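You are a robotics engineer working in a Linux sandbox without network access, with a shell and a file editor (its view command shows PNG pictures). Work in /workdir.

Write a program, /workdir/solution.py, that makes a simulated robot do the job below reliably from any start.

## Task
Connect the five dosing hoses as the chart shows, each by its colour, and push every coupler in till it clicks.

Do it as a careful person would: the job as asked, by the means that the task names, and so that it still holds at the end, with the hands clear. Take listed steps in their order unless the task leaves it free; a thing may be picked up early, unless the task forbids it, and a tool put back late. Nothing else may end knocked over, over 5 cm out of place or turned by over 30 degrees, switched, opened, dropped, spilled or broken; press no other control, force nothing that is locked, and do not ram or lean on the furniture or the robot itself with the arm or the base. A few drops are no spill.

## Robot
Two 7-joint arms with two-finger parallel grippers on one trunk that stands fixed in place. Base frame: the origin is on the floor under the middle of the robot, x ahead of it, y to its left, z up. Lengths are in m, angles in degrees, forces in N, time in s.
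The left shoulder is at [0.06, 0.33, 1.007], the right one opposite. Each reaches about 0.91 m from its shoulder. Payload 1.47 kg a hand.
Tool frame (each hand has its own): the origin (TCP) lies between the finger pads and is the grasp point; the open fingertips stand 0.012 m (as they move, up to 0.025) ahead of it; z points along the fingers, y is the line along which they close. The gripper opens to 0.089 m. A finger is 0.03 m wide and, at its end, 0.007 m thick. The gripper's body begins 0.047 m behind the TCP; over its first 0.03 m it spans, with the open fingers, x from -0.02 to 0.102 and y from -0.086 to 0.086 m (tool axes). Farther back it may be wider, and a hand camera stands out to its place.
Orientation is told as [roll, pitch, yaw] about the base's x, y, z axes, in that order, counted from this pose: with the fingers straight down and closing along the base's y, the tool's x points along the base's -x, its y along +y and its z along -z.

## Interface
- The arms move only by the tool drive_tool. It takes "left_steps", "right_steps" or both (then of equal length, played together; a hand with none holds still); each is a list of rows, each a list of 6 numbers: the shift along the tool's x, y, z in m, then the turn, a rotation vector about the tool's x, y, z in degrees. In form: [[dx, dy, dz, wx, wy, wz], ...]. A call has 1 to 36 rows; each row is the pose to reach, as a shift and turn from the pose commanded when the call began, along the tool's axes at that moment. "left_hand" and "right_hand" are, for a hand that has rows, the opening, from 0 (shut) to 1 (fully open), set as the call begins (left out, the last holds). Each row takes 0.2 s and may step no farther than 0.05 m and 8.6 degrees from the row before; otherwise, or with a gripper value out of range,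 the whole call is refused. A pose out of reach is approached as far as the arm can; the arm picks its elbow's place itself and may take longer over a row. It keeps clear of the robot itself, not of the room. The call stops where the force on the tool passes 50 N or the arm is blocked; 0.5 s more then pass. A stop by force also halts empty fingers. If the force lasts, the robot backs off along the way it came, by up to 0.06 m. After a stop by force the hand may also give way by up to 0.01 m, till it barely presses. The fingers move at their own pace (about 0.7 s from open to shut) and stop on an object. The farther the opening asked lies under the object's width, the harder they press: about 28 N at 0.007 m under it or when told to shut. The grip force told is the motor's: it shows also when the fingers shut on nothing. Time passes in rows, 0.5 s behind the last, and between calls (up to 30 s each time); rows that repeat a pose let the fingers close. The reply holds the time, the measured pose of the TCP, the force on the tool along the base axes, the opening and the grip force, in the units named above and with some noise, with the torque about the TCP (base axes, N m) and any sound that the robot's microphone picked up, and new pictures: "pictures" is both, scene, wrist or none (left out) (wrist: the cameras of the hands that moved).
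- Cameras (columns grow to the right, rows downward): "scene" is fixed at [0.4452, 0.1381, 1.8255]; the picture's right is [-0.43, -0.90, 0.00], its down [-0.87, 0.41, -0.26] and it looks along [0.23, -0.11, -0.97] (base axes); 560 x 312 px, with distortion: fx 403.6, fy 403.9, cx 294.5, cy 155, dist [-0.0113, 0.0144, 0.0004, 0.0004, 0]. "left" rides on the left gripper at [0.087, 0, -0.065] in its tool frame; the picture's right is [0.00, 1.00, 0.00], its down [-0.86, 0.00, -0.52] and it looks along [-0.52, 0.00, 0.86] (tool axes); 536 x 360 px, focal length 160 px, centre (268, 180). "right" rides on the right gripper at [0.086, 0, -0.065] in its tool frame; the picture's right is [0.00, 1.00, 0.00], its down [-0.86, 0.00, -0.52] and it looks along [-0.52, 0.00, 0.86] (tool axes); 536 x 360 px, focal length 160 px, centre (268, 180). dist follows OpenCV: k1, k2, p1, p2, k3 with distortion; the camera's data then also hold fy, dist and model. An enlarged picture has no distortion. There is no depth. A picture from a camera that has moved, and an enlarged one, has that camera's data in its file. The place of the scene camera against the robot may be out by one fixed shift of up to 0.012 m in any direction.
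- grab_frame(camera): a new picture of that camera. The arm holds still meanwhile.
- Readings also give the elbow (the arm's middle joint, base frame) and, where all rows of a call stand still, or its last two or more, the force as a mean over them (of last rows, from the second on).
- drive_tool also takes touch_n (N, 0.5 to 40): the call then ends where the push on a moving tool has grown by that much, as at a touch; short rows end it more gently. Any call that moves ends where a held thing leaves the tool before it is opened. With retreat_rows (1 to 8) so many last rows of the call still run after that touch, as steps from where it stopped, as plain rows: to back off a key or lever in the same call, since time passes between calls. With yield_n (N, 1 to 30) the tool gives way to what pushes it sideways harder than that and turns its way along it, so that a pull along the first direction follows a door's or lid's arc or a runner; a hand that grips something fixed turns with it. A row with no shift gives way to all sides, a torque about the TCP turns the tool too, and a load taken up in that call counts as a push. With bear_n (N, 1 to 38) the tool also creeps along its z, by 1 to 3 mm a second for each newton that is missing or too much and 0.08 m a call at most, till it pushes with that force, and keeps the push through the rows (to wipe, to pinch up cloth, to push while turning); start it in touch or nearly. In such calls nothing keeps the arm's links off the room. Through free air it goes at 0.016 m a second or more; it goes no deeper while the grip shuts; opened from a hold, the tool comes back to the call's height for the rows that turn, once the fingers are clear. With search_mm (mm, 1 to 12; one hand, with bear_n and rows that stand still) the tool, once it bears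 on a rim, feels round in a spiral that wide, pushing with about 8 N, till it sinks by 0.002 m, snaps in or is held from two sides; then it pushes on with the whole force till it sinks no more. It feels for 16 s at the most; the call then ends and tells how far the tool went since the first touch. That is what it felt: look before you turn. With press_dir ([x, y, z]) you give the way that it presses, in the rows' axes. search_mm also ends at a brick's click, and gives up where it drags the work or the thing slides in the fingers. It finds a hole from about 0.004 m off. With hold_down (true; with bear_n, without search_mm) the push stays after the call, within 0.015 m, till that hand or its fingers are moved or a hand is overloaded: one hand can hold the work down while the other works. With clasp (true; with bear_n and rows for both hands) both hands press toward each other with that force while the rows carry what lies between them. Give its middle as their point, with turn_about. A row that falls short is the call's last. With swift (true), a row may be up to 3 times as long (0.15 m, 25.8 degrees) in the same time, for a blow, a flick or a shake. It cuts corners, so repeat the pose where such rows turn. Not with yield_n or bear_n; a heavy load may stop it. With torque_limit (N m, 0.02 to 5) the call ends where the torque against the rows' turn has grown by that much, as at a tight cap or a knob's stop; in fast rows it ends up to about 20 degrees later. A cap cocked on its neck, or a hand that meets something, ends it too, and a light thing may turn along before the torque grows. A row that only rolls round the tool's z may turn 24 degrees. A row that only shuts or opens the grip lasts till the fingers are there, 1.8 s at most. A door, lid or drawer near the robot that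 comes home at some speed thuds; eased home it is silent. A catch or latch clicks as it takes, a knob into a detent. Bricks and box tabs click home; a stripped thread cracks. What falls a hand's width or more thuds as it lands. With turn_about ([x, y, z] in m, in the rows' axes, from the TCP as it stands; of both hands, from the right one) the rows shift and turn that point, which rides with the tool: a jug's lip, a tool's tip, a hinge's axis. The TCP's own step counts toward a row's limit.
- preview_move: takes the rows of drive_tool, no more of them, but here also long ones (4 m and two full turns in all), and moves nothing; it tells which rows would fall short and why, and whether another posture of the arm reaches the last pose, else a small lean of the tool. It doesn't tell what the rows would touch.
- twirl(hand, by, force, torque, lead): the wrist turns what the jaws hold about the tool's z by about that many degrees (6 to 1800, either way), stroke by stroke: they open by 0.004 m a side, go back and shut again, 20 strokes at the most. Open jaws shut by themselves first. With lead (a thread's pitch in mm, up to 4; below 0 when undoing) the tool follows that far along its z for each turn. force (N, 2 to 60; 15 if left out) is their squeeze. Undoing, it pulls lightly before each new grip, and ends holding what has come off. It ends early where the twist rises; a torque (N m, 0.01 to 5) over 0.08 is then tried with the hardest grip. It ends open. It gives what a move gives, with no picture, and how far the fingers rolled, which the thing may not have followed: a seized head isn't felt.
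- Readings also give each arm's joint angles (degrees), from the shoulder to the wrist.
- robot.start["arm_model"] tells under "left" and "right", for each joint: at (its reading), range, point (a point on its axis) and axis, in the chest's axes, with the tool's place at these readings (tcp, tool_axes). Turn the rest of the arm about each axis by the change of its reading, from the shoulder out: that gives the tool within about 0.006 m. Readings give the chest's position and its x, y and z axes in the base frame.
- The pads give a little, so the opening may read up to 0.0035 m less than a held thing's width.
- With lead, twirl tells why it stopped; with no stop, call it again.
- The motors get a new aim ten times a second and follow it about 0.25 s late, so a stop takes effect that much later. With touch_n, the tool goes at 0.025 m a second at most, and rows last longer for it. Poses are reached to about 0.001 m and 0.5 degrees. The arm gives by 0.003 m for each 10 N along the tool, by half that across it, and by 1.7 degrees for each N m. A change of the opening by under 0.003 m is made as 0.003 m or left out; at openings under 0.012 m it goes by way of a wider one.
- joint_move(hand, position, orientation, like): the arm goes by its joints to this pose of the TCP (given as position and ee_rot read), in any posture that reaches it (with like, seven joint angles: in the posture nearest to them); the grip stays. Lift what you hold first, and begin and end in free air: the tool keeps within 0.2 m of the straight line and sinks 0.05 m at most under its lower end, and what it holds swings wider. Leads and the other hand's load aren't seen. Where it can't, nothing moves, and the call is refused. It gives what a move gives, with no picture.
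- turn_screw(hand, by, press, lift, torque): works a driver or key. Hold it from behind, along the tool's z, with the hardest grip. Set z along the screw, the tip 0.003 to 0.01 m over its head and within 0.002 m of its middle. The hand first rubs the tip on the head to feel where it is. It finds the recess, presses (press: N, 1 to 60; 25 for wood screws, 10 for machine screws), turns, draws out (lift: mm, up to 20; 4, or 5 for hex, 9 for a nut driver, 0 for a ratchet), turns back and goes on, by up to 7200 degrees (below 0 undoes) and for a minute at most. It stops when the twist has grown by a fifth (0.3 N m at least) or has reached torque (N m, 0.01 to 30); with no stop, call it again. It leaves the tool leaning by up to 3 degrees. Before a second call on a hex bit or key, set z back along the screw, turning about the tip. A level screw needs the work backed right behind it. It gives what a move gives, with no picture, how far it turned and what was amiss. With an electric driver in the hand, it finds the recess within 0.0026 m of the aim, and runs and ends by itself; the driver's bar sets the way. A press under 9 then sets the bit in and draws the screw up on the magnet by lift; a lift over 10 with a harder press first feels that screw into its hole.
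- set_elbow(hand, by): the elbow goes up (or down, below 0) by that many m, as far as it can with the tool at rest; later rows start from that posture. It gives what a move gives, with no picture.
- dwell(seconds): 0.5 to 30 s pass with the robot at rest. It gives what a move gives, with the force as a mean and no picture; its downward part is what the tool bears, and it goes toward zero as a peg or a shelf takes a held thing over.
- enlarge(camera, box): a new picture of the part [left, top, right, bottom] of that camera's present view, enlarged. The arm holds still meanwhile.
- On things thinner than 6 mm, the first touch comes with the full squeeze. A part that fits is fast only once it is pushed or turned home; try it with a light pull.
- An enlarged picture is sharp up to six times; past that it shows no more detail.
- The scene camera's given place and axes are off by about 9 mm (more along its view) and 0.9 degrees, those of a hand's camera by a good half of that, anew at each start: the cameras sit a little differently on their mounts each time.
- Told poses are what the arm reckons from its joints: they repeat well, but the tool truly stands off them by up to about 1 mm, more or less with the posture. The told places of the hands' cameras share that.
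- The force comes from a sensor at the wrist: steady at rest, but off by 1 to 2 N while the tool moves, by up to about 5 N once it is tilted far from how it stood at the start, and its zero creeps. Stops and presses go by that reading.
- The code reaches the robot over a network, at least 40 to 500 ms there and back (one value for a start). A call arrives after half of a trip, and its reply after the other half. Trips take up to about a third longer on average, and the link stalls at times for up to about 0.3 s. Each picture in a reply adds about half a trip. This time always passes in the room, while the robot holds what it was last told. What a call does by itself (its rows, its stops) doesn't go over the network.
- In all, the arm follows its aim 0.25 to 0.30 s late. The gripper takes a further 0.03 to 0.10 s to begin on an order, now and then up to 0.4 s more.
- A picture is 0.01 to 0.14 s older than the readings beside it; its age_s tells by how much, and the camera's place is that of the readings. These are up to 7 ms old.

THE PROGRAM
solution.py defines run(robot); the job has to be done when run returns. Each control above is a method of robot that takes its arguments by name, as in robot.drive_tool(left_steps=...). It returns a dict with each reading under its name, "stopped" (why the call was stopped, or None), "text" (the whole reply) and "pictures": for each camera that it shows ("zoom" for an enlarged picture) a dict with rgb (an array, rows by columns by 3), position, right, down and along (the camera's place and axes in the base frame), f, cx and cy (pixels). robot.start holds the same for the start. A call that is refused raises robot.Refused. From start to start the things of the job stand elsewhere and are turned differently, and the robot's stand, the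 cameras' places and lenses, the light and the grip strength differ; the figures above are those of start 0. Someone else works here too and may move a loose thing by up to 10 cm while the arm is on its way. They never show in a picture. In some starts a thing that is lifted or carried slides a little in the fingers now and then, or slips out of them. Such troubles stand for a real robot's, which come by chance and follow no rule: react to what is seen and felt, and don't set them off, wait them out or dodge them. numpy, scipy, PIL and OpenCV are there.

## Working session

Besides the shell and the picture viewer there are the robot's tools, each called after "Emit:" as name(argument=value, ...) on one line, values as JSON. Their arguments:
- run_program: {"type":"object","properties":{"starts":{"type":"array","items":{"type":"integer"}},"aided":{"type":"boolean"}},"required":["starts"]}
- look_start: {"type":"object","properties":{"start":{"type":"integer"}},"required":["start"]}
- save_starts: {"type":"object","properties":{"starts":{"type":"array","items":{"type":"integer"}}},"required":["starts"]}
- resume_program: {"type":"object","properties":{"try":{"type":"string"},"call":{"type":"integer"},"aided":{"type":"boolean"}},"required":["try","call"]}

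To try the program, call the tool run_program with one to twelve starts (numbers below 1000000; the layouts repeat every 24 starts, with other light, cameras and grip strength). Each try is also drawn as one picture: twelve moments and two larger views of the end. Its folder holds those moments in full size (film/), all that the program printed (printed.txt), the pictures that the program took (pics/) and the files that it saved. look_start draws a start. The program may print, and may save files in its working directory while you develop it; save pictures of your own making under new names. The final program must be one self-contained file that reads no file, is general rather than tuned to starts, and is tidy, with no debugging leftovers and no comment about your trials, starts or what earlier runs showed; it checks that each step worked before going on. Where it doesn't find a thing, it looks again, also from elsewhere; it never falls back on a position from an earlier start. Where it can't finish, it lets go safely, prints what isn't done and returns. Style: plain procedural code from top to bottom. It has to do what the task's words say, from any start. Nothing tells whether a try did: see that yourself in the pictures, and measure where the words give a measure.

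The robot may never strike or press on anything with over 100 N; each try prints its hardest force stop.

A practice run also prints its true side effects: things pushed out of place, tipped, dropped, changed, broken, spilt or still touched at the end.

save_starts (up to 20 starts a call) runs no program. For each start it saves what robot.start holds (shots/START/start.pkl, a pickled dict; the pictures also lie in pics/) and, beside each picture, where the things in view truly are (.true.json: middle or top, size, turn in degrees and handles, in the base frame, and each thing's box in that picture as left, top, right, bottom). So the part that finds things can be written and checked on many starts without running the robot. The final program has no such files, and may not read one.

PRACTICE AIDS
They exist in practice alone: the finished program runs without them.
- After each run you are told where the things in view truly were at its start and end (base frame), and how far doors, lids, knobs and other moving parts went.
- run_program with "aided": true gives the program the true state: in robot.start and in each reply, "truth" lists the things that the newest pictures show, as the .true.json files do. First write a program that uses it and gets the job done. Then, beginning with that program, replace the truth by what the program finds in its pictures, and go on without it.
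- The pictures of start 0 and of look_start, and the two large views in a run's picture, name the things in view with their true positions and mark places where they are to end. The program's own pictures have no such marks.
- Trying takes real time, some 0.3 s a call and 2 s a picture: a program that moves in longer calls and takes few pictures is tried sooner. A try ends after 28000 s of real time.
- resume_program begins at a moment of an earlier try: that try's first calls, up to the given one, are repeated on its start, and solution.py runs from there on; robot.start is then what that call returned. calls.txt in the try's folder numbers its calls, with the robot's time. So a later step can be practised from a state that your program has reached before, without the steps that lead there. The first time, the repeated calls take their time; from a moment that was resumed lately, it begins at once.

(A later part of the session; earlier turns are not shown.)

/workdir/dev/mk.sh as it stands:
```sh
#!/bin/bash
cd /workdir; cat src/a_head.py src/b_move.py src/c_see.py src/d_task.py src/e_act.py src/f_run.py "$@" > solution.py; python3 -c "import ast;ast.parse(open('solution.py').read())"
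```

```bash
cd /workdir && cat src/e_act.py
```

```text
# ---------------------------------------------------------------- taking a coupler

def crowding(points, pictures, colour):
    """For rows of points, how many lie on a hose or coupler of another colour in every picture."""
    others = [np.any([colour_mask(picture, hues) for other, hues in HUES.items() if other != colour], 0)
              for picture in pictures]
    return np.min([sample(np.float32(mask), project(picture, points)) for mask, picture in zip(others, pictures)], 0).sum(-1)


def grip_place(coupler, frames, depth, offset):
    return coupler['centre'] - offset * coupler['axis'] - (FINGER_END - depth) * frames[..., 2]


def plan_grip(hand, coupler, pictures, colour, lean_costs, offset):
    """The best way to grip that far behind a coupler's middle: tool axes, how far the fingertips pass its axis, a cost."""
    centre, axis = coupler['centre'], coupler['axis']
    sides = turn(axis, np.arange(0, 360, 7.5)) @ axes_along(axis)[:, 0]
    options = [(grip_frame(axis, side, lean), lean) for side in sides[sides[:, 2] > -0.25] for lean in lean_costs]
    frames, leans = (np.array(column) for column in zip(*options))
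    depths, rooms = np.full(len(frames), np.nan), np.zeros(len(frames))
    for depth in np.arange(0.009, -0.0025 if offset == GRIP_OFFSET else 0.0065, -0.001):
        todo = np.flatnonzero(np.isnan(depths))
        places = grip_place(coupler, frames[todo], depth, offset)
        table, things = hand_clearance(places, frames[todo], PICK_GAP)
        things = np.minimum(things, hand_clearance(places - 0.03 * frames[todo, :, 2], frames[todo], PICK_GAP)[1])
        fits = (table > 0.0002) & (things > 0.002)
        depths[todo[fits]], rooms[todo[fits]] = depth, things[fits]
    if np.isnan(depths).all():
        return dict(cost=np.inf)
    frames, leans, rooms, depths = (values[np.isfinite(depths)] for values in (frames, leans, rooms, depths))
    places = grip_place(coupler, frames, depths[:, None], offset)
    joints, strain = inverse(hand, places, frames)
    strain = np.maximum(strain, inverse(hand, places - 0.05 * frames[:, :, 2], frames)[1])
    swept = np.array(np.meshgrid([-0.014, 0, 0.014], [-0.018, -0.012, 0.012, 0.018], [0.023, 0.018, 0.01, 0, -0.015, -0.03]))
    in_way = crowding(places[:, None] + swept.reshape(3, -1).T @ frames.transpose(0, 2, 1), pictures, colour)
    swing = np.array([swing_between(frame, grip_frame(-Z, -X, lean)) for frame, lean in zip(frames, leans)])
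    costs = (strain + [lean_costs[lean] for lean in leans] + 2.5 * (1 - depths / 0.009) ** 2
             + np.clip(1 - rooms / 0.008, 0, 1) + np.sqrt(0.5 * in_way) + swing / 250
             + 0.5 * (np.abs(joints[:, 5]) < 12) + np.clip(1 - forearm_clearance(hand, joints) / 0.015, 0, None) * 6)
    for place, frame in S['tried']:
        costs += (np.linalg.norm(place - centre) < 0.01) * (angle_between(frames[:, :, 2], frame[:, 2]) < 10)
    best = costs.argmin()
    return dict(hand=hand, frame=frames[best], depth=depths[best], offset=offset, cost=costs[best])


def seen_from(pose, coupler):
    place, frame = pose
    return placed(frame.T @ (coupler['centre'] - place), frame.T @ coupler['axes'])


def held_coupler(hand):
    """The held coupler's pose in the room."""
    (place, frame), held = tool_pose(hand), S['held'][hand]
    return placed(place + frame @ held['centre'], frame @ held['axes'])


def fit_held(picture, colour, coupler, frame):
    """The pose of a coupler between the fingers, where it may have slid or tipped."""
    def fit(start):
        return fit_edges([picture], colour, start, frame, [0.002, 0.0008, 0.002], [1.2, 4, 2])
    fits = [fit(placed(coupler['centre'], turn(frame[:, 1], tip) @ coupler['axes'])) for tip in (0, -9, 9)]
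    fits.append(fit(max(fits, key=lambda fit: fit['edges'])))
    return max(fits, key=lambda fit: fit['edges'])


def check_hold(hand, colour):
    """Feels that the coupler is still between the fingers and sees how it sits there."""
    if not 0.013 < S['now'][hand + '_finger_gap'] < 0.0205:
        raise RuntimeError('the %s coupler is not between the fingers' % colour)
    coupler, pose = held_coupler(hand), tool_pose(hand)
    coupler = fit_held(close_picture(hand, coupler['centre'], 4), colour, coupler, pose[1])
    if coupler['edges'] < 15 or coupler['match'] < 0.3:
        raise RuntimeError('the %s coupler does not sit in the fingers as it should' % colour)
    S['held'][hand] = seen_from(pose, coupler)


def fingers_short(held):
    """How far the fingers end short of the front of the hexagon."""
    return (held['centre'] - [-0.015, 0, FINGER_END]) @ held['axis'] + BODY_FRONT


def well_held(held, depth):
    """Whether the fingers pass the coupler's axis by that much and leave its nose free to go all the way in."""
    passed = (FINGER_END * Z - held['centre']) @ np.cross(Y, held['axis'])
    return passed > depth and 0.0005 < fingers_short(held) < 0.02 and -0.05 < held['axis'][2] < 0.65


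def take(grip, colour, coupler, least_depth):
    """Shuts the fingers on the hexagon of a coupler, or on the hose behind it."""
    hand, frame = grip['hand'], grip['frame']
    S['tried'].append((coupler['centre'], frame))
    use(hand)
    if abs(S['now'][hand + '_finger_gap'] - PICK_GAP) > 0.002:
        set_gap(hand, PICK_GAP)
    ready = grip_place(coupler, frame, grip['depth'], grip['offset']) - 0.05 * frame[:, 2]
    travel(hand, ready, frame)
    picture = close_picture(hand, coupler['centre'], 3)
    again = settled(fit_edges([picture], colour, coupler, np.eye(3), [0.001, 0.001, 0.0005], [1, 1, 1]))
    if certainty(again) < 1.15:
        raise RuntimeError('the %s coupler no longer lies where it was' % colour)
    place = grip_place(again, frame, grip['depth'], grip['offset'])
    glide(hand, place - 0.022 * frame[:, 2], frame)
    glide(hand, place + 0.002 * frame[:, 2], frame, stride=0.003, touch_n=3)
    if grip['depth'] + (tool_pose(hand)[0] - place) @ frame[:, 2] < least_depth:
        glide(hand, ready)
        raise RuntimeError('the fingers met something beside the %s coupler' % colour)
    if not (0.014 if grip['offset'] == GRIP_OFFSET else 0.0015) < set_gap(hand, 0) < 0.0205:
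        let_go(hand)
        raise RuntimeError('the fingers missed the %s coupler' % colour)
    S['held'][hand] = seen_from(tool_pose(hand), again)
    S['held'][hand]['centre'][1] = 0


def lift(hand, height):
    if glide(hand, tool_pose(hand)[0] + height * Z, stride=0.004, touch_n=20)['stopped']:
        raise RuntimeError('the coupler did not come up with the fingers')


def let_go(hand):
    set_gap(hand, RELEASE_GAP)
    S['held'].pop(hand, None)
    place, frame = tool_pose(hand)
    glide(hand, place - 0.04 * frame[:, 2] + 0.005 * Z, stride=0.02)


def lay_pose(hand, colour, pictures, axis, y, way):
    """A clear spot of the table's front near that y, or rather beyond it, and the tool's pose to leave the coupler there."""
    held, (low, high) = S['held'][hand], S['foot'][1] + TABLE[:, 1]
    rest = S['foot'][2] + FLAT_RADIUS + (NOSE_END - FLAT_RADIUS) * abs(axis[2])
    spots = np.array([[S['foot'][0] - back, along, rest] for back in np.arange(0.075, 0.165, 0.01)
                      for along in np.clip(y + way * np.arange(-0.04, 0.121, 0.02), low + 0.04, high - 0.04)])
    from_above = np.tile(grip_frame(axis, Z - 0.01 * X, 10), (len(spots), 1, 1))
    next_places = grip_place(dict(centre=spots, axis=axis), from_above, 0.005, GRIP_OFFSET)
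    next_room = hand_clearance(next_places, from_above, PICK_GAP)[1]
    around = np.array(np.meshgrid(*[np.arange(-0.024, 0.025, 0.004)] * 2, [S['foot'][2] + 0.004 - rest])).reshape(3, -1).T
    spot_costs = np.abs(spots[:, 1] - y) / 0.05 + np.sqrt(crowding(spots[:, None] + around, pictures, colour) / 3)
    options = []
    for frame in turn(axis, np.arange(-90, 91, 15)) @ holding_frame(held, axis, 0.01 * X - Z):
        places, frames = spots - frame @ held['centre'], np.tile(frame, (len(spots), 1, 1))
        raised = np.clip(0.028 - headroom(places, frames), 0, None)
        places[:, 2] += raised
        joints, strain = inverse(hand, places, frames)
        room = np.min([hand_clearance(places, frames, RELEASE_GAP)[1], forearm_clearance(hand, joints), next_room], 0)
        costs = (spot_costs + strain + np.clip(1 - room / 0.012, 0, None) * 3 + 60 * raised
                 + 2 * abs(frame[2, 1]) + swing_between(tool_pose(hand)[1], frame) / 100)
        options.append((costs.min(), spots[costs.argmin()], places[costs.argmin()], frame))
    return min(options, key=lambda option: option[0])[1:]


def put_down(hand, colour, index, pictures, draw):
    """Lays the held coupler down. A loose hose is drawn after it rather than pushed, a plugged one is left slack."""
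    (taken, frame), centre, other = S['tried'][-1], held_coupler(hand)['centre'], sum(S['chart'][colour]) - index
    axis = frame @ S['held'][hand]['axis']
    if other in S['plugged']:
        way, y = np.sign(S['sockets'][other, 1] - taken[1]), taken[1]
    else:
        way = np.sign(taken[1] - S['guess'][other][1])
        axis, y = unit(axis * [1, 1, 0] + 0.3 * way * Y), centre[1] + draw * way
    spot, place, frame = lay_pose(hand, colour, pictures, axis, y, way)
    glide(hand, tool_pose(hand)[0] + 0.7 * draw * Z - max(0, centre[0] - S['foot'][0] + 0.08) * X, stride=0.02)
    travel(hand, place + 0.03 * Z, frame, stray=0.04)
    glide(hand, place - 0.006 * Z, stride=0.003, touch_n=3)
    let_go(hand)
    S['guess'][index] = spot


# ---------------------------------------------------------------- plugging it in

def plug_frame(hand, socket, held):
    """Tool axes that set a held coupler upright in a socket, from the front where the arm has room, and their cost."""
    headings = np.arange(-45, 46, 5.0)
    frames = turn(Z, headings) @ holding_frame(held, -Z, X)
    places = socket + BODY_FRONT * Z - frames @ held['centre']
    joints, strain = inverse(hand, places, frames)
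    room = np.min(hand_clearance(places + 0.012 * Z, frames, RELEASE_GAP), 0)
    costs = (strain + 0.4 * (headings / 45) ** 2 + np.clip(1 - room / 0.015, 0, None) * 3
             + np.clip(1 - forearm_clearance(hand, joints) / 0.03, 0, None) ** 2 * 8)
    return frames[costs.argmin()], costs.min()


def plugging_leans(hand, coupler, socket):
    """Leans of the fingers with which this hand could plug the coupler in, and what each costs.

    A coupler that its hose holds up tips back between the fingers as it is lifted."""
    tip = 5 if coupler['axis'][2] < -0.2 else 0
    costs = {}
    for lean in (10, 16, 22, 28):
        axis = turn(Y, lean - tip) @ -X
        cost = plug_frame(hand, socket, dict(centre=GRIP_OFFSET * axis + 0.018 * Z, axis=axis))[1]
        if cost < 4:
            costs[lean] = cost + abs(lean - tip - 10) / 30
    return costs


def carry(hand, index, upright, slant):
    """Takes the held coupler low along the front of the station, sets it nearly upright, and stops short of its socket.

    It slants toward its hose and toward the front, so that a free end swings out over the open table."""
    socket, held, start, now = S['sockets'][index], S['held'][hand], held_coupler(hand), tool_pose(hand)
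    side = np.sign(start['centre'][1] - socket[1] - 0.2 * start['axis'][1])
    slanted = turn(unit([0.87 * np.sign(start['axis'][1]), -0.5, 0]), slant) @ upright
    height = NOSE_END + (0.022 if index < len(CAN_HUES) else 0.012)
    options = [(socket + [-back, aside * side, height], frame, 15 * (back - 0.05) + 0.8 * (aside < 0) + extra)
               for aside in (0.06, -0.06) for back in (0.05, 0.07) for frame, extra in ((slanted, 0), (upright, 1.5))]
    stops, frames, costs = (np.array(column) for column in zip(*options))
    joints, strain = inverse(hand, stops - frames @ held['centre'], frames)
    best = (costs + strain + np.clip(1 - arm_clearance(hand, joints, PICK_GAP) / 0.015, 0, None) * 3).argmin()
    stop, frame = stops[best], frames[best]
    lane = np.array([np.clip(start['centre'][0], socket[0] - 0.13, socket[0] - 0.07), *stop[1:]])
    frames = np.array([between(now, (now[0], frame), share)[1] for share in (0.65, 0.5, 0.35, 0.8)])
    places = lane - frames @ held['centre']
    best = (inverse(hand, places, frames)[1] + [0, 0.2, 0.4, 0.4]).argmin()
    travel(hand, places[best], frames[best], stray=0.03)
    travel(hand, stop - frame @ held['centre'], frame, stray=0.02)
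    if np.linalg.norm(S['now'][hand + '_ft_force']) > 12:
        raise RuntimeError('the hose is caught')


def sight_socket(hand, index):
    """The socket's place as seen from where the hand waits; None if its can has been moved, whose new place is noted."""
    known = S['sockets'][index]
    picture = close_picture(hand, known, 2.5)
    ways = unit(rays(picture, socket_pixels(picture, known[2], known[:2] - 0.02, known[:2] + 0.02)[:, :2]))
    spots = picture['position'] + ways * (ways @ (known - picture['position']))[:, None]
    misses = np.linalg.norm(spots - known, axis=1)
    if np.any(misses < 0.004):
        return spots[misses.argmin()]
    spot = can_socket(wide_picture(hand), index) if index < len(CAN_HUES) else None
    if spot is None or np.linalg.norm(spot - known) < 0.004:
        return known.copy()
    S['sockets'][index] = spot
    return None


def set_nose(hand, socket):
    """Brings the nose to the socket along the camera's line of sight, the one way in which its place is least sure.

    Returns the upward force that the wrist read just before the touch."""
    held = S['held'][hand]
    frame, tip = plug_frame(hand, socket, held)[0], held['centre'] + NOSE_END * held['axis']
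    picture, pose = S['lens'][hand]
    sight = frame @ (tip - pose[1].T @ (picture['position'] - pose[0]))
    place, way = socket - frame @ tip, sight / -sight[2]
    glide(hand, place - 0.009 * way, frame, stride=0.02)
    idle = S['now'][hand + '_ft_force'][2]
    glide(hand, place + 0.003 * way, frame, stride=0.0015, touch_n=2.5)
    return idle


def clicked(reply):
    return any(line.startswith('heard') and ('snap' in line or 'click' in line) for line in reply['text'].split('\n'))


def push(hand, force, stride):
    """Pushes straight down till that force is reached; true if the coupler was heard to click."""
    return clicked(glide(hand, tool_pose(hand)[0] - 35 * stride * Z, stride=stride, touch_n=force))


def nose_depth(hand, socket):
    return socket[2] + NOSE_END - held_coupler(hand)['centre'][2]


def find_hole(hand, socket, width):
    """Lets the nose down into the socket, feeling round for it if the nose stands on the rim; true if it clicked."""
    rim = max(nose_depth(hand, socket), 0)
    heard = push(hand, 7, 0.0015)
    if nose_depth(hand, socket) > rim + 0.0018:
        return heard
    return clicked(note(S['robot'].drive_tool(**{hand + '_steps': [[0.0] * 6] * 3}, bear_n=10, search_mm=width,
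                                              press_dir=(tool_pose(hand)[1].T @ -Z).tolist())))


def press_home(hand, socket, heard):
    """Pushes a coupler whose nose is in the socket till it has clicked and is seated; true if it clicked.

    One that binds rights itself when the fingers open, and a grip higher up makes good what they have slid."""
    if not heard and nose_depth(hand, socket) < 0.003:
        return False
    if push(hand, 25, 0.0015) or heard:
        return True
    for _ in range(2):
        if nose_depth(hand, socket) > 0.007:
            set_gap(hand, 0.022)
            glide(hand, tool_pose(hand)[0] + max(0.003, nose_depth(hand, socket) - 0.011) * Z)
            set_gap(hand, 0)
            heard |= push(hand, 25 if heard else 32, 0.0015)
    return heard


def holds(hand, idle):
    """Tries the coupler with a light pull, unless the hand pulls on it already."""
    start, pull = tool_pose(hand)[0], max(0.0, idle - S['now'][hand + '_ft_force'][2])
    if pull > 2.5:
        return True
    reply = glide(hand, start + 0.02 * Z, stride=0.001, touch_n=4 - pull)
    return bool(reply['stopped']) and tool_pose(hand)[0][2] - start[2] < 0.003


def plug_in(hand, colour, index):
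    for _ in range(3):
        frame, cost = plug_frame(hand, S['sockets'][index], S['held'][hand])
        if cost > 6:
            raise RuntimeError('the %s arm has no room at the socket with this grip' % hand)
        carry(hand, index, frame, 12 if len(open_sockets(colour)) == 2 else 0)
        socket = sight_socket(hand, index)
        if socket is not None:
            break
    else:
        raise RuntimeError('the can does not stay in its place')
    for width in (5, 7, 10):
        check_hold(hand, colour)
        if not well_held(S['held'][hand], -0.002):
            raise RuntimeError('the %s coupler has slid in the fingers' % colour)
        idle = set_nose(hand, socket)
        if press_home(hand, socket, find_hole(hand, socket, width)) and holds(hand, idle):
            S['plugged'][index] = colour
            S['sockets'][index, :2] = (socket[:2] + held_coupler(hand)['centre'][:2]) / 2
            return let_go(hand)
        lift(hand, max(0.002, nose_depth(hand, socket) + 0.012))
    raise RuntimeError('the %s coupler did not click in' % colour)
```

```bash
cd /workdir && dev/mk.sh dev/hook.py && wc -l solution.py && ls runs | tail -20 && cat dev/show.sh dev/res.py
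```

```text
1464 solution.py
016_start0
016_start11
016_start12
016_start21
016_start5
016_start8
017_start1
017_start13
017_start15
017_start16
017_start17
017_start19
017_start20
017_start22
017_start23
017_start3
017_start4
017_start8
018_start1
019_start17
#!/bin/bash
# show.sh run from to
awk -v a=$2 -v b=$3 '$1+0>=a && $1+0<=b' /workdir/runs/$1/log.txt | grep -v "grab_frame\|enlarge\|let go" | sed -e 's/stopped in row [0-9]* ([a-z]* hand)://' -e 's/the force on the tool changed by as much as was asked.*/TOUCH/' -e 's/it sank and bears again, or is held from two sides[^[]*/SANK /' -e 's/  */ /g' | cut -c1-190
# usage: res.py run clock 'python body' -> solution.py that restores the state of that run and runs the body
import sys,pickle,subprocess,re
run,clock,body=sys.argv[1],float(sys.argv[2]),sys.argv[3]
D=pickle.load(open(f'/workdir/runs/{run}/data.pkl','rb'))
st=[d for d in D if d['clock']>=clock][0]['state']
n=int(re.search(r'start(\d+)',run).group(1))
L=open(f'/workdir/runs/{run}/log.txt').read()
length=eval(re.search(r"survey .*?\} (\{'yellow.*?\})",L).group(1).replace('np.float64',''))
guess={}
CH={'yellow': [0, 2], 'blue': [1, 4], 'red': [3, 6], 'purple': [5, 7], 'green': [8, 9]}
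for m in list(re.finditer(r'^ *(\S+) === END (\w+) \[.*?\] (\[\[.*\]\])',L,re.M))[::-1]:
    if float(m.group(1))>=clock-0.2 or CH[m.group(2)][0] not in guess: guess.update(zip(CH[m.group(2)],eval(m.group(3))))
code=f'''

def _run(robot):
    robot.start.setdefault('arm_model', pickle.load(open('/workdir/shots/{n%24}/start.pkl', 'rb'))['arm_model'])
    begin(robot)
    S.update(foot=np.array({st['foot'].tolist()}), sockets=np.array({st['sockets'].tolist()}), plugged={st['plugged']}, chart={CH}, length={length},
             mount={{h: np.array(v) for h, v in { {h:v.tolist() for h,v in st['mount'].items()} }.items()}}, guess={{k: np.array(v) for k, v in {guess}.items()}})
    S['arm_model'] = pickle.load(open('/workdir/shots/{n%24}/start.pkl', 'rb'))['arm_model']
    S['chest'] = np.array(pickle.load(open('/workdir/shots/{n%24}/start.pkl', 'rb'))['chest position'])
    for h in SIDE: wide_picture(h)
'''+''.join('    '+l+'\n' for l in body.split('\n'))+'''    for h in SIDE: park(h)
    print(S['plugged'])
'''
open('/workdir/dev/res_body.py','w').write(code)
subprocess.run(['/workdir/dev/mk.sh','dev/hook.py','dev/res_body.py'])
```

Emit:
run_program(starts=[2,4,6,7,9,10,14,17,18,8,39,44], aided=true)

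```text
start 2: the program ran to its end; ended at 536 s after 358 calls; force stops 0; side effects: none; picture: runs/020_start2/film.png
truly, at the start (base frame, m): blue dosing hose middle [0.602, -0.014, 0.744]; blue coupler middle [0.602, 0.249, 0.748], turned -30.0 degrees; blue coupler middle [0.601, -0.277, 0.748], turned -27.0 degrees; green dosing hose middle [0.641, -0.312, 0.744]; green coupler middle [0.647, -0.165, 0.748], turned -30.0 degrees; green coupler middle [0.634, -0.46, 0.748], turned -15.0 degrees; red dosing hose middle [0.57, -0.26, 0.744]; red coupler middle [0.572, -0.047, 0.748], turned 3.0 degrees; red coupler middle [0.567, -0.473, 0.748], turned -1.0 degrees; yellow dosing hose middle [0.626, 0.156, 0.744]; yellow coupler middle [0.62, 0.389, 0.748], turned 14.0 degrees; yellow coupler middle [0.632, -0.077, 0.748], turned 31.0 degrees; purple dosing hose middle [0.568, 0.204, 0.744]; purple coupler middle [0.577, 0.376, 0.748], turned -19.0 degrees; purple coupler middle [0.56, 0.031, 0.748], turned -19.0 degrees
truly, at the end (base frame, m): blue dosing hose middle [0.738, 0.049, 0.976]; blue coupler middle [0.784, 0.212, 0.909], turned -5.0 degrees; blue coupler middle [0.726, -0.084, 0.823], turned 89.0 degrees; green dosing hose middle [0.735, -0.416, 0.891]; green coupler middle [0.73, -0.378, 0.798], turned 22.0 degrees; green coupler middle [0.73, -0.465, 0.823], turned 170.0 degrees; red dosing hose middle [0.729, -0.14, 0.899]; red coupler middle [0.726, 0.004, 0.823], turned -16.0 degrees; red coupler middle [0.73, -0.272, 0.798], turned 115.0 degrees; yellow dosing hose middle [0.741, 0.187, 0.966]; yellow coupler middle [0.725, 0.339, 0.909], turned -6.0 degrees; yellow coupler middle [0.726, 0.076, 0.823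], turned 137.0 degrees; purple dosing hose middle [0.73, -0.247, 0.896]; purple coupler middle [0.726, -0.156, 0.823], turned 39.0 degrees; purple coupler middle [0.73, -0.325, 0.798], turned -174.0 degrees
truly, parts that move: cutlery polisher stop button slides from 0 (shut) to 4 (open) mm: -0 at the start, -0 to -0 on the way, -0 at the end
All five hoses are connected.

start 4: the program ran to its end; ended at 182 s after 106 calls; force stops 0; side effects: none; picture: runs/020_start4/film.png
truly, at the start (base frame, m): blue dosing hose middle [0.607, -0.003, 0.744]; blue coupler middle [0.595, 0.26, 0.748], turned -27.0 degrees; blue coupler middle [0.618, -0.266, 0.748], turned -25.0 degrees; green dosing hose middle [0.665, -0.309, 0.744]; green coupler middle [0.655, -0.162, 0.748], turned -23.0 degrees; green coupler middle [0.675, -0.457, 0.748], turned -8.0 degrees; red dosing hose middle [0.585, -0.258, 0.744]; red coupler middle [0.586, -0.045, 0.748], turned 3.0 degrees; red coupler middle [0.584, -0.471, 0.748], turned -1.0 degrees; yellow dosing hose middle [0.644, 0.157, 0.744]; yellow coupler middle [0.653, 0.39, 0.748], turned 11.0 degrees; yellow coupler middle [0.634, -0.075, 0.748], turned 27.0 degrees; purple dosing hose middle [0.574, 0.226, 0.744]; purple coupler middle [0.572, 0.399, 0.748], turned -16.0 degrees; purple coupler middle [0.576, 0.053, 0.748], turned -15.0 degrees; rinse aid jerrycan middle [0.757, 0.209, 0.823], turned -97.0 degrees
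truly, at the end (base frame, m): blue dosing hose middle [0.607, -0.003, 0.744]; blue coupler middle [0.595, 0.26, 0.748], turned -27.0 degrees; blue coupler middle [0.618, -0.266, 0.748], turned 0.0 degrees; green dosing hose middle [0.735, -0.415, 0.891]; green coupler middle [0.731, -0.378, 0.798], turned 28.0 degrees; green coupler middle [0.73, -0.465, 0.823], turned 170.0 degrees; red dosing hose middle [0.585, -0.258, 0.744]; red coupler middle [0.586, -0.045, 0.748], turned 3.0 degrees; red coupler middle [0.584, -0.471, 0.748], turned -1.0 degrees; yellow dosing hose middle [0.644, 0.157, 0.744]; yellow coupler middle [0.653, 0.39, 0.748], turned 11.0 degrees; yellow coupler middle [0.634, -0.075, 0.748], turned 27.0 degrees; purple dosing hose middle [0.574, 0.226, 0.744]; purple coupler middle [0.572, 0.399, 0.748], turned -16.0 degrees; purple coupler middle [0.576, 0.053, 0.748], turned -15.0 degrees; rinse aid jerrycan middle [0.757, 0.209, 0.823], turned -97.0 degrees
truly, parts that move: cutlery polisher stop button slides from 0 (shut) to 4 (open) mm: -0 at the start, -0 to -0 on the way, -0 at the end
 in [(GRIP_OFFSET,), HOSE_OFFSETS][tries_here == 2:]:
                   ~~~~~~~~~~~~~~~~~~~~~~~~~~~~~~^^^^^^^^^^^^^^^^^^
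TypeError: slice indices must be integers or None or have an __index__ method

start 6: the program ran to its end; ended at 211 s after 148 calls; force stops 0; side effects: none; picture: runs/020_start6/film.png
truly, at the start (base frame, m): blue dosing hose middle [0.6, 0.049, 0.744]; blue coupler middle [0.599, 0.312, 0.748], turned -29.0 degrees; blue coupler middle [0.6, -0.214, 0.748], turned -27.0 degrees; green dosing hose middle [0.662, -0.295, 0.744]; green coupler middle [0.664, -0.147, 0.748], turned -28.0 degrees; green coupler middle [0.658, -0.443, 0.748], turned -13.0 degrees; red dosing hose middle [0.572, -0.2, 0.744]; red coupler middle [0.561, 0.012, 0.748], turned 6.0 degrees; red coupler middle [0.584, -0.413, 0.748], turned 3.0 degrees; yellow dosing hose middle [0.646, 0.23, 0.744]; yellow coupler middle [0.635, 0.463, 0.748], turned 16.0 degrees; yellow coupler middle [0.658, -0.003, 0.748], turned 32.0 degrees; purple dosing hose middle [0.571, 0.276, 0.744]; purple coupler middle [0.584, 0.448, 0.748], turned -21.0 degrees; purple coupler middle [0.559, 0.103, 0.748], turned -20.0 degrees; rinse aid jerrycan middle [0.743, 0.246, 0.823], turned -84.0 degrees
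truly, at the end (base frame, m): blue dosing hose middle [0.6, 0.049, 0.744]; blue coupler middle [0.599, 0.312, 0.748], turned -29.0 degrees; blue coupler middle [0.6, -0.214, 0.748], turned -27.0 degrees; green dosing hose middle [0.732, -0.365, 0.891]; green coupler middle [0.73, -0.328, 0.798], turned 31.0 degrees; green coupler middle [0.73, -0.416, 0.823], turned -166.0 degrees; red dosing hose middle [0.556, -0.202, 0.744]; red coupler middle [0.561, 0.011, 0.748], turned 49.0 degrees; red coupler middle [0.544, -0.414, 0.748], turned 29.0 degrees; yellow dosing hose middle [0.646, 0.23, 0.744]; yellow coupler middle [0.635, 0.463, 0.748], turned 16.0 degrees; yellow coupler middle [0.658, -0.003, 0.748], turned 32.0 degrees; purple dosing hose middle [0.571, 0.276, 0.744]; purple coupler middle [0.584, 0.448, 0.748], turned -21.0 degrees; purple coupler middle [0.559, 0.103, 0.748], turned -20.0 degrees; cutlery polisher stop button middle [0.564, 0.62, 0.77], slid to -0.0 (shut 0.0, open 0.004)
truly, parts that move: cutlery polisher stop button slides from 0 (shut) to 4 (open) mm: -0 at the start, -0 to -0 on the way, -0 at the end
green hose: the green coupler is not between the fingers
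 in [(GRIP_OFFSET,), HOSE_OFFSETS][tries_here == 2:]:
                   ~~~~~~~~~~~~~~~~~~~~~~~~~~~~~~^^^^^^^^^^^^^^^^^^
TypeError: slice indices must be integers or None or have an __index__ method

start 7: the program ran to its end; ended at 176 s after 112 calls; force stops 0; side effects: none; picture: runs/020_start7/film.png
truly, at the start (base frame, m): blue dosing hose middle [0.615, 0.029, 0.744]; blue coupler middle [0.604, 0.292, 0.748], turned -27.0 degrees; blue coupler middle [0.624, -0.233, 0.748], turned -25.0 degrees; green dosing hose middle [0.664, -0.241, 0.744]; green coupler middle [0.656, -0.093, 0.748], turned -24.0 degrees; green coupler middle [0.671, -0.389, 0.748], turned -9.0 degrees; red dosing hose middle [0.571, -0.148, 0.744]; red coupler middle [0.566, 0.065, 0.748], turned 5.0 degrees; red coupler middle [0.575, -0.361, 0.748], turned 1.0 degrees; yellow dosing hose middle [0.643, 0.217, 0.744]; yellow coupler middle [0.628, 0.449, 0.748], turned 17.0 degrees; yellow coupler middle [0.658, -0.016, 0.748], turned 33.0 degrees; purple dosing hose middle [0.562, 0.334, 0.744]; purple coupler middle [0.56, 0.507, 0.748], turned -16.0 degrees; purple coupler middle [0.564, 0.161, 0.748], turned -15.0 degrees; rinse aid jerrycan middle [0.734, 0.32, 0.823], turned -91.0 degrees
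truly, at the end (base frame, m): blue dosing hose middle [0.615, 0.029, 0.744]; blue coupler middle [0.604, 0.292, 0.748], turned -27.0 degrees; blue coupler middle [0.624, -0.233, 0.748], turned -25.0 degrees; green dosing hose middle [0.735, -0.316, 0.891]; green coupler middle [0.73, -0.278, 0.798], turned 33.0 degrees; green coupler middle [0.73, -0.365, 0.823], turned -178.0 degrees; red dosing hose middle [0.571, -0.148, 0.744]; red coupler middle [0.566, 0.065, 0.748], turned 5.0 degrees; red coupler middle [0.575, -0.361, 0.748], turned 1.0 degrees; yellow dosing hose middle [0.643, 0.217, 0.744]; yellow coupler middle [0.628, 0.449, 0.748], turned 17.0 degrees; yellow coupler middle [0.658, -0.016, 0.748], turned 33.0 degrees; purple dosing hose middle [0.562, 0.334, 0.744]; purple coupler middle [0.56, 0.507, 0.748], turned -16.0 degrees; purple coupler middle [0.564, 0.161, 0.748], turned -15.0 degrees; cutlery polisher stop button middle [0.564, 0.67, 0.77], slid to -0.0 (shut 0.0, open 0.004)
truly, parts that move: cutlery polisher stop button slides from 0 (shut) to 4 (open) mm: -0 at the start, -0 to -0 on the way, -0 at the end
 in [(GRIP_OFFSET,), HOSE_OFFSETS][tries_here == 2:]:
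                   ~~~~~~~~~~~~~~~~~~~~~~~~~~~~~~^^^^^^^^^^^^^^^^^^
TypeError: slice indices must be integers or None or have an __index__ method

start 9: the program ran to its end; ended at 204 s after 112 calls; force stops 0; side effects: none; picture: runs/020_start9/film.png
truly, at the start (base frame, m): blue dosing hose middle [0.618, 0.107, 0.744]; blue coupler middle [0.614, 0.37, 0.748], turned 1.0 degrees; blue coupler middle [0.62, -0.156, 0.748], turned -25.0 degrees; green dosing hose middle [0.662, -0.19, 0.744]; green coupler middle [0.659, -0.042, 0.748], turned -26.0 degrees; green coupler middle [0.663, -0.338, 0.748], turned -11.0 degrees; red dosing hose middle [0.599, -0.093, 0.744]; red coupler middle [0.574, 0.119, 0.748], turned 10.0 degrees; red coupler middle [0.624, -0.304, 0.748], turned 7.0 degrees; yellow dosing hose middle [0.629, 0.309, 0.744]; yellow coupler middle [0.629, 0.542, 0.748], turned 7.0 degrees; yellow coupler middle [0.631, 0.076, 0.748], turned 26.0 degrees; purple dosing hose middle [0.574, 0.392, 0.744]; purple coupler middle [0.583, 0.564, 0.748], turned -20.0 degrees; purple coupler middle [0.565, 0.219, 0.748], turned -19.0 degrees
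truly, at the end (base frame, m): blue dosing hose middle [0.618, 0.107, 0.744]; blue coupler middle [0.614, 0.37, 0.748], turned 1.0 degrees; blue coupler middle [0.62, -0.156, 0.748], turned -25.0 degrees; green dosing hose middle [0.734, -0.266, 0.891]; green coupler middle [0.73, -0.228, 0.798], turned 31.0 degrees; green coupler middle [0.73, -0.315, 0.823], turned -176.0 degrees; red dosing hose middle [0.599, -0.093, 0.744]; red coupler middle [0.574, 0.119, 0.748], turned 28.0 degrees; red coupler middle [0.624, -0.304, 0.748], turned 70.0 degrees; yellow dosing hose middle [0.629, 0.309, 0.744]; yellow coupler middle [0.629, 0.542, 0.748], turned 7.0 degrees; yellow coupler middle [0.631, 0.076, 0.748], turned 26.0 degrees; purple dosing hose middle [0.574, 0.392, 0.744]; purple coupler middle [0.583, 0.564, 0.748], turned -20.0 degrees; purple coupler middle [0.565, 0.219, 0.748], turned -19.0 degrees; cutlery polisher stop button middle [0.564, 0.72, 0.77], slid to -0.0 (shut 0.0, open 0.004)
truly, parts that move: cutlery polisher stop button slides from 0 (shut) to 4 (open) mm: -0 at the start, -0 to -0 on the way, -0 at the end
 in [(GRIP_OFFSET,), HOSE_OFFSETS][tries_here == 2:]:
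                   ~~~~~~~~~~~~~~~~~~~~~~~~~~~~~~^^^^^^^^^^^^^^^^^^
TypeError: slice indices must be integers or None or have an __index__ method

start 10: the program ran to its end; ended at 155 s after 141 calls; force stops 0; side effects: none; picture: runs/020_start10/film.png
truly, at the start (base frame, m): blue dosing hose middle [0.604, 0.009, 0.744]; blue coupler middle [0.608, 0.273, 0.748], turned -81.0 degrees; blue coupler middle [0.599, -0.253, 0.748], turned -23.0 degrees; green dosing hose middle [0.647, -0.255, 0.744]; green coupler middle [0.657, -0.108, 0.748], turned -31.0 degrees; green coupler middle [0.636, -0.403, 0.748], turned -16.0 degrees; red dosing hose middle [0.578, -0.21, 0.744]; red coupler middle [0.578, 0.003, 0.748], turned -7.0 degrees; red coupler middle [0.578, -0.423, 0.748], turned -11.0 degrees; yellow dosing hose middle [0.659, 0.197, 0.744]; yellow coupler middle [0.676, 0.43, 0.748], turned 9.0 degrees; yellow coupler middle [0.642, -0.035, 0.748], turned 23.0 degrees; purple dosing hose middle [0.594, 0.247, 0.744]; purple coupler middle [0.61, 0.419, 0.748], turned -23.0 degrees; purple coupler middle [0.578, 0.075, 0.748], turned -22.0 degrees; rinse aid jerrycan middle [0.778, 0.253, 0.823], turned -85.0 degrees
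truly, at the end (base frame, m): blue dosing hose middle [0.604, 0.009, 0.744]; blue coupler middle [0.608, 0.273, 0.748], turned -81.0 degrees; blue coupler middle [0.599, -0.253, 0.748], turned -23.0 degrees; green dosing hose middle [0.772, -0.344, 0.858]; green coupler middle [0.809, -0.255, 0.765], turned -47.0 degrees; green coupler middle [0.73, -0.415, 0.823], turned 175.0 degrees; red dosing hose middle [0.578, -0.21, 0.744]; red coupler middle [0.578, 0.003, 0.748], turned -7.0 degrees; red coupler middle [0.578, -0.423, 0.748], turned -11.0 degrees; yellow dosing hose middle [0.659, 0.197, 0.744]; yellow coupler middle [0.676, 0.43, 0.748], turned 9.0 degrees; yellow coupler middle [0.642, -0.035, 0.748], turned 23.0 degrees; purple dosing hose middle [0.594, 0.247, 0.744]; purple coupler middle [0.61, 0.419, 0.748], turned -23.0 degrees; purple coupler middle [0.578, 0.075, 0.748], turned -22.0 degrees; detergent jerrycan middle [0.786, 0.395, 0.823], turned -85.0 degrees
truly, parts that move: cutlery polisher stop button slides from 0 (shut) to 4 (open) mm: -0 at the start, -0 to -0 on the way, -0 at the end
green hose: no loose green coupler was found
 in [(GRIP_OFFSET,), HOSE_OFFSETS][tries_here == 2:]:
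                   ~~~~~~~~~~~~~~~~~~~~~~~~~~~~~~^^^^^^^^^^^^^^^^^^
TypeError: slice indices must be integers or None or have an __index__ method

start 14: the program ran to its end; ended at 161 s after 93 calls; force stops 0; side effects: none; picture: runs/020_start14/film.png
truly, at the start (base frame, m): blue dosing hose middle [0.619, -0.158, 0.744]; blue coupler middle [0.619, 0.105, 0.748], turned -30.0 degrees; blue coupler middle [0.618, -0.421, 0.748], turned -27.0 degrees; green dosing hose middle [0.648, -0.372, 0.744]; green coupler middle [0.662, -0.225, 0.748], turned -33.0 degrees; green coupler middle [0.634, -0.52, 0.748], turned -18.0 degrees; red dosing hose middle [0.576, -0.301, 0.744]; red coupler middle [0.571, -0.088, 0.748], turned 5.0 degrees; red coupler middle [0.582, -0.514, 0.748], turned 1.0 degrees; yellow dosing hose middle [0.645, 0.104, 0.744]; yellow coupler middle [0.652, 0.337, 0.748], turned 12.0 degrees; yellow coupler middle [0.639, -0.129, 0.748], turned 28.0 degrees; purple dosing hose middle [0.586, 0.17, 0.744]; purple coupler middle [0.593, 0.343, 0.748], turned -19.0 degrees; purple coupler middle [0.578, -0.003, 0.748], turned -18.0 degrees; rinse aid jerrycan middle [0.756, 0.169, 0.823], turned -91.0 degrees
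truly, at the end (base frame, m): blue dosing hose middle [0.619, -0.158, 0.744]; blue coupler middle [0.619, 0.105, 0.748], turned -30.0 degrees; blue coupler middle [0.618, -0.421, 0.748], turned -27.0 degrees; green dosing hose middle [0.734, -0.466, 0.891]; green coupler middle [0.73, -0.428, 0.798], turned 26.0 degrees; green coupler middle [0.73, -0.515, 0.823], turned 172.0 degrees; red dosing hose middle [0.576, -0.301, 0.744]; red coupler middle [0.571, -0.088, 0.748], turned 5.0 degrees; red coupler middle [0.582, -0.514, 0.748], turned 1.0 degrees; yellow dosing hose middle [0.645, 0.104, 0.744]; yellow coupler middle [0.652, 0.337, 0.748], turned 12.0 degrees; yellow coupler middle [0.639, -0.129, 0.748], turned 28.0 degrees; purple dosing hose middle [0.586, 0.17, 0.744]; purple coupler middle [0.593, 0.343, 0.748], turned -19.0 degrees; purple coupler middle [0.578, -0.003, 0.748], turned -18.0 degrees; detergent jerrycan middle [0.782, 0.294, 0.823], turned -89.0 degrees
truly, parts that move: cutlery polisher stop button slides from 0 (shut) to 4 (open) mm: -0 at the start, -0 to -0 on the way, -0 at the end
 in [(GRIP_OFFSET,), HOSE_OFFSETS][tries_here == 2:]:
                   ~~~~~~~~~~~~~~~~~~~~~~~~~~~~~~^^^^^^^^^^^^^^^^^^
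TypeError: slice indices must be integers or None or have an __index__ method

start 17: the program ran to its end; ended at 132 s after 90 calls; force stops 0; side effects: none; picture: runs/020_start17/film.png
truly, at the start (base frame, m): blue dosing hose middle [0.62, 0.054, 0.744]; blue coupler middle [0.649, 0.314, 0.753], turned 3.0 degrees; blue coupler middle [0.617, -0.208, 0.748], turned 178.0 degrees; green dosing hose middle [0.645, -0.221, 0.744]; green coupler middle [0.643, -0.073, 0.748], turned -25.0 degrees; green coupler middle [0.646, -0.369, 0.748], turned -12.0 degrees; red dosing hose middle [0.56, -0.166, 0.744]; red coupler middle [0.562, 0.047, 0.748], turned 3.0 degrees; red coupler middle [0.559, -0.379, 0.748], turned -1.0 degrees; yellow dosing hose middle [0.657, 0.276, 0.744]; yellow coupler middle [0.66, 0.509, 0.748], turned 13.0 degrees; yellow coupler middle [0.659, 0.043, 0.748], turned 59.0 degrees; purple dosing hose middle [0.587, 0.324, 0.744]; purple coupler middle [0.612, 0.495, 0.748], turned -1.0 degrees; purple coupler middle [0.578, 0.152, 0.748], turned 31.0 degrees; rinse aid jerrycan middle [0.744, 0.316, 0.823], turned -94.0 degrees
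truly, at the end (base frame, m): blue dosing hose middle [0.62, 0.054, 0.744]; blue coupler middle [0.649, 0.314, 0.753], turned 3.0 degrees; blue coupler middle [0.617, -0.208, 0.748], turned 178.0 degrees; green dosing hose middle [0.734, -0.316, 0.891]; green coupler middle [0.73, -0.278, 0.798], turned 36.0 degrees; green coupler middle [0.73, -0.365, 0.823], turned -180.0 degrees; red dosing hose middle [0.56, -0.166, 0.744]; red coupler middle [0.562, 0.047, 0.748], turned 3.0 degrees; red coupler middle [0.559, -0.379, 0.748], turned -1.0 degrees; yellow dosing hose middle [0.657, 0.276, 0.744]; yellow coupler middle [0.66, 0.509, 0.748], turned 13.0 degrees; yellow coupler middle [0.659, 0.043, 0.748], turned 59.0 degrees; purple dosing hose middle [0.587, 0.324, 0.744]; purple coupler middle [0.612, 0.495, 0.748], turned -1.0 degrees; purple coupler middle [0.578, 0.152, 0.748], turned 31.0 degrees; rinse aid jerrycan middle [0.744, 0.316, 0.823], turned -94.0 degrees
truly, parts that move: cutlery polisher stop button slides from 0 (shut) to 4 (open) mm: -0 at the start, -0 to -0 on the way, -0 at the end
 in [(GRIP_OFFSET,), HOSE_OFFSETS][tries_here == 2:]:
                   ~~~~~~~~~~~~~~~~~~~~~~~~~~~~~~^^^^^^^^^^^^^^^^^^
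TypeError: slice indices must be integers or None or have an __index__ method

start 18: the program ran to its end; ended at 201 s after 103 calls; force stops 0; side effects: none; picture: runs/020_start18/film.png
truly, at the start (base frame, m): blue dosing hose middle [0.617, 0.032, 0.744]; blue coupler middle [0.619, 0.295, 0.748], turned -30.0 degrees; blue coupler middle [0.613, -0.231, 0.748], turned -28.0 degrees; green dosing hose middle [0.653, -0.211, 0.744]; green coupler middle [0.644, -0.063, 0.748], turned -24.0 degrees; green coupler middle [0.66, -0.358, 0.748], turned -9.0 degrees; red dosing hose middle [0.568, -0.181, 0.744]; red coupler middle [0.578, 0.032, 0.748], turned 1.0 degrees; red coupler middle [0.559, -0.394, 0.748], turned -3.0 degrees; yellow dosing hose middle [0.651, 0.24, 0.744]; yellow coupler middle [0.644, 0.473, 0.748], turned 15.0 degrees; yellow coupler middle [0.658, 0.007, 0.748], turned 31.0 degrees; purple dosing hose middle [0.567, 0.299, 0.744]; purple coupler middle [0.568, 0.472, 0.748], turned -17.0 degrees; purple coupler middle [0.567, 0.126, 0.748], turned -16.0 degrees
truly, at the end (base frame, m): blue dosing hose middle [0.617, 0.032, 0.744]; blue coupler middle [0.619, 0.295, 0.748], turned -30.0 degrees; blue coupler middle [0.613, -0.231, 0.748], turned -28.0 degrees; green dosing hose middle [0.733, -0.315, 0.891]; green coupler middle [0.73, -0.278, 0.798], turned 34.0 degrees; green coupler middle [0.73, -0.365, 0.823], turned -156.0 degrees; red dosing hose middle [0.568, -0.181, 0.744]; red coupler middle [0.578, 0.032, 0.748], turned 1.0 degrees; red coupler middle [0.559, -0.394, 0.748], turned -3.0 degrees; yellow dosing hose middle [0.651, 0.24, 0.744]; yellow coupler middle [0.644, 0.473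, 0.748], turned 15.0 degrees; yellow coupler middle [0.658, 0.007, 0.748], turned 31.0 degrees; purple dosing hose middle [0.567, 0.299, 0.744]; purple coupler middle [0.568, 0.472, 0.748], turned -17.0 degrees; purple coupler middle [0.567, 0.126, 0.748], turned -16.0 degrees; cutlery polisher stop button middle [0.564, 0.67, 0.77], slid to -0.0 (shut 0.0, open 0.004)
truly, parts that move: cutlery polisher stop button slides from 0 (shut) to 4 (open) mm: -0 at the start, -0 to -0 on the way, -0 at the end
 in [(GRIP_OFFSET,), HOSE_OFFSETS][tries_here == 2:]:
                   ~~~~~~~~~~~~~~~~~~~~~~~~~~~~~~^^^^^^^^^^^^^^^^^^
TypeError: slice indices must be integers or None or have an __index__ method

start 8: the program ran to its end; ended at 166 s after 116 calls; force stops 0; side effects: none; picture: runs/020_start8/film.png
truly, at the start (base frame, m): blue dosing hose middle [0.61, -0.13, 0.744]; blue coupler middle [0.599, 0.133, 0.748], turned -27.0 degrees; blue coupler middle [0.62, -0.392, 0.748], turned -25.0 degrees; green dosing hose middle [0.631, -0.389, 0.744]; green coupler middle [0.639, -0.241, 0.748], turned -31.0 degrees; green coupler middle [0.621, -0.537, 0.748], turned -16.0 degrees; red dosing hose middle [0.574, -0.307, 0.744]; red coupler middle [0.566, -0.094, 0.748], turned 5.0 degrees; red coupler middle [0.582, -0.519, 0.748], turned 2.0 degrees; yellow dosing hose middle [0.641, 0.098, 0.744]; yellow coupler middle [0.635, 0.331, 0.748], turned 15.0 degrees; yellow coupler middle [0.649, -0.135, 0.748], turned 29.0 degrees; purple dosing hose middle [0.582, 0.159, 0.744]; purple coupler middle [0.589, 0.332, 0.748], turned -19.0 degrees; purple coupler middle [0.577, -0.013, 0.748], turned -18.0 degrees
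truly, at the end (base frame, m): blue dosing hose middle [0.61, -0.13, 0.744]; blue coupler middle [0.599, 0.133, 0.748], turned -7.0 degrees; blue coupler middle [0.62, -0.392, 0.748], turned -2.0 degrees; green dosing hose middle [0.733, -0.466, 0.891]; green coupler middle [0.73, -0.428, 0.798], turned 85.0 degrees; green coupler middle [0.73, -0.515, 0.823], turned 172.0 degrees; red dosing hose middle [0.574, -0.307, 0.744]; red coupler middle [0.566, -0.094, 0.748], turned 5.0 degrees; red coupler middle [0.582, -0.519, 0.748], turned 2.0 degrees; yellow dosing hose middle [0.641, 0.098, 0.744]; yellow coupler middle [0.635, 0.331, 0.748], turned 15.0 degrees; yellow coupler middle [0.649, -0.135, 0.748], turned 29.0 degrees; purple dosing hose middle [0.582, 0.159, 0.744]; purple coupler middle [0.589, 0.332, 0.748], turned -19.0 degrees; purple coupler middle [0.577, -0.013, 0.748], turned -18.0 degrees; cutlery polisher stop button middle [0.564, 0.52, 0.77], slid to -0.0 (shut 0.0, open 0.004)
truly, parts that move: cutlery polisher stop button slides from 0 (shut) to 4 (open) mm: -0 at the start, -0 to -0 on the way, -0 at the end
 in [(GRIP_OFFSET,), HOSE_OFFSETS][tries_here == 2:]:
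                   ~~~~~~~~~~~~~~~~~~~~~~~~~~~~~~^^^^^^^^^^^^^^^^^^
TypeError: slice indices must be integers or None or have an __index__ method

start 39: the program ran to its end; ended at 169 s after 112 calls; force stops 0; side effects: none; picture: runs/020_start39/film.png
truly, at the start (base frame, m): blue dosing hose middle [0.613, -0.104, 0.744]; blue coupler middle [0.617, 0.16, 0.748], turned -30.0 degrees; blue coupler middle [0.608, -0.366, 0.748], turned -28.0 degrees; green dosing hose middle [0.661, -0.396, 0.744]; green coupler middle [0.645, -0.249, 0.748], turned -21.0 degrees; green coupler middle [0.676, -0.543, 0.748], turned -6.0 degrees; red dosing hose middle [0.589, -0.318, 0.744]; red coupler middle [0.588, -0.105, 0.748], turned 3.0 degrees; red coupler middle [0.59, -0.531, 0.748], turned 0.0 degrees; yellow dosing hose middle [0.644, 0.108, 0.744]; yellow coupler middle [0.642, 0.341, 0.748], turned 14.0 degrees; yellow coupler middle [0.646, -0.125, 0.748], turned 30.0 degrees; purple dosing hose middle [0.582, 0.185, 0.744]; purple coupler middle [0.601, 0.357, 0.748], turned -23.0 degrees; purple coupler middle [0.563, 0.013, 0.748], turned -22.0 degrees
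truly, at the end (base frame, m): blue dosing hose middle [0.613, -0.104, 0.744]; blue coupler middle [0.617, 0.16, 0.748], turned -30.0 degrees; blue coupler middle [0.608, -0.366, 0.748], turned -28.0 degrees; green dosing hose middle [0.734, -0.466, 0.891]; green coupler middle [0.73, -0.428, 0.798], turned 26.0 degrees; green coupler middle [0.73, -0.515, 0.823], turned 172.0 degrees; red dosing hose middle [0.589, -0.318, 0.744]; red coupler middle [0.588, -0.105, 0.748], turned 31.0 degrees; red coupler middle [0.589, -0.531, 0.748], turned 33.0 degrees; yellow dosing hose middle [0.644, 0.108, 0.744]; yellow coupler middle [0.642, 0.341, 0.748], turned 14.0 degrees; yellow coupler middle [0.646, -0.125, 0.748], turned 30.0 degrees; purple dosing hose middle [0.582, 0.185, 0.744]; purple coupler middle [0.601, 0.357, 0.748], turned -23.0 degrees; purple coupler middle [0.563, 0.013, 0.748], turned -22.0 degrees; cutlery polisher stop button middle [0.564, 0.52, 0.77], slid to -0.0 (shut 0.0, open 0.004)
truly, parts that move: cutlery polisher stop button slides from 0 (shut) to 4 (open) mm: -0 at the start, -0 to -0 on the way, -0 at the end
 in [(GRIP_OFFSET,), HOSE_OFFSETS][tries_here == 2:]:
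                   ~~~~~~~~~~~~~~~~~~~~~~~~~~~~~~^^^^^^^^^^^^^^^^^^
TypeError: slice indices must be integers or None or have an __index__ method

start 44: the program ran to its end; ended at 137 s after 91 calls; force stops 0; side effects: none; picture: runs/020_start44/film.png
truly, at the start (base frame, m): blue dosing hose middle [0.669, -0.003, 0.744]; blue coupler middle [0.667, 0.26, 0.748], turned -29.0 degrees; blue coupler middle [0.671, -0.266, 0.748], turned -27.0 degrees; green dosing hose middle [0.662, -0.305, 0.744]; green coupler middle [0.647, -0.157, 0.748], turned -22.0 degrees; green coupler middle [0.676, -0.452, 0.748], turned -7.0 degrees; red dosing hose middle [0.584, -0.262, 0.744]; red coupler middle [0.579, -0.049, 0.748], turned 5.0 degrees; red coupler middle [0.589, -0.475, 0.748], turned 1.0 degrees; yellow dosing hose middle [0.64, 0.154, 0.744]; yellow coupler middle [0.645, 0.386, 0.748], turned 12.0 degrees; yellow coupler middle [0.635, -0.08, 0.748], turned 28.0 degrees; purple dosing hose middle [0.559, 0.236, 0.744]; purple coupler middle [0.556, 0.409, 0.748], turned -16.0 degrees; purple coupler middle [0.562, 0.063, 0.748], turned -15.0 degrees
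truly, at the end (base frame, m): blue dosing hose middle [0.669, -0.003, 0.744]; blue coupler middle [0.667, 0.26, 0.748], turned 25.0 degrees; blue coupler middle [0.669, -0.266, 0.748], turned 14.0 degrees; green dosing hose middle [0.734, -0.416, 0.891]; green coupler middle [0.73, -0.378, 0.798], turned 29.0 degrees; green coupler middle [0.73, -0.465, 0.823], turned 171.0 degrees; red dosing hose middle [0.584, -0.262, 0.744]; red coupler middle [0.579, -0.049, 0.748], turned 5.0 degrees; red coupler middle [0.589, -0.475, 0.748], turned 1.0 degrees; yellow dosing hose middle [0.64, 0.154, 0.744]; yellow coupler middle [0.645, 0.386, 0.748], turned 12.0 degrees; yellow coupler middle [0.635, -0.08, 0.748], turned 28.0 degrees; purple dosing hose middle [0.559, 0.236, 0.744]; purple coupler middle [0.556, 0.409, 0.748], turned -16.0 degrees; purple coupler middle [0.562, 0.063, 0.748], turned -15.0 degrees; rinse aid jerrycan middle [0.782, 0.224, 0.823], turned -91.0 degrees
truly, parts that move: cutlery polisher stop button slides from 0 (shut) to 4 (open) mm: -0 at the start, -0 to -0 on the way, -0 at the end
 in [(GRIP_OFFSET,), HOSE_OFFSETS][tries_here == 2:]:
                   ~~~~~~~~~~~~~~~~~~~~~~~~~~~~~~^^^^^^^^^^^^^^^^^^
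TypeError: slice indices must be integers or None or have an __index__ method
```

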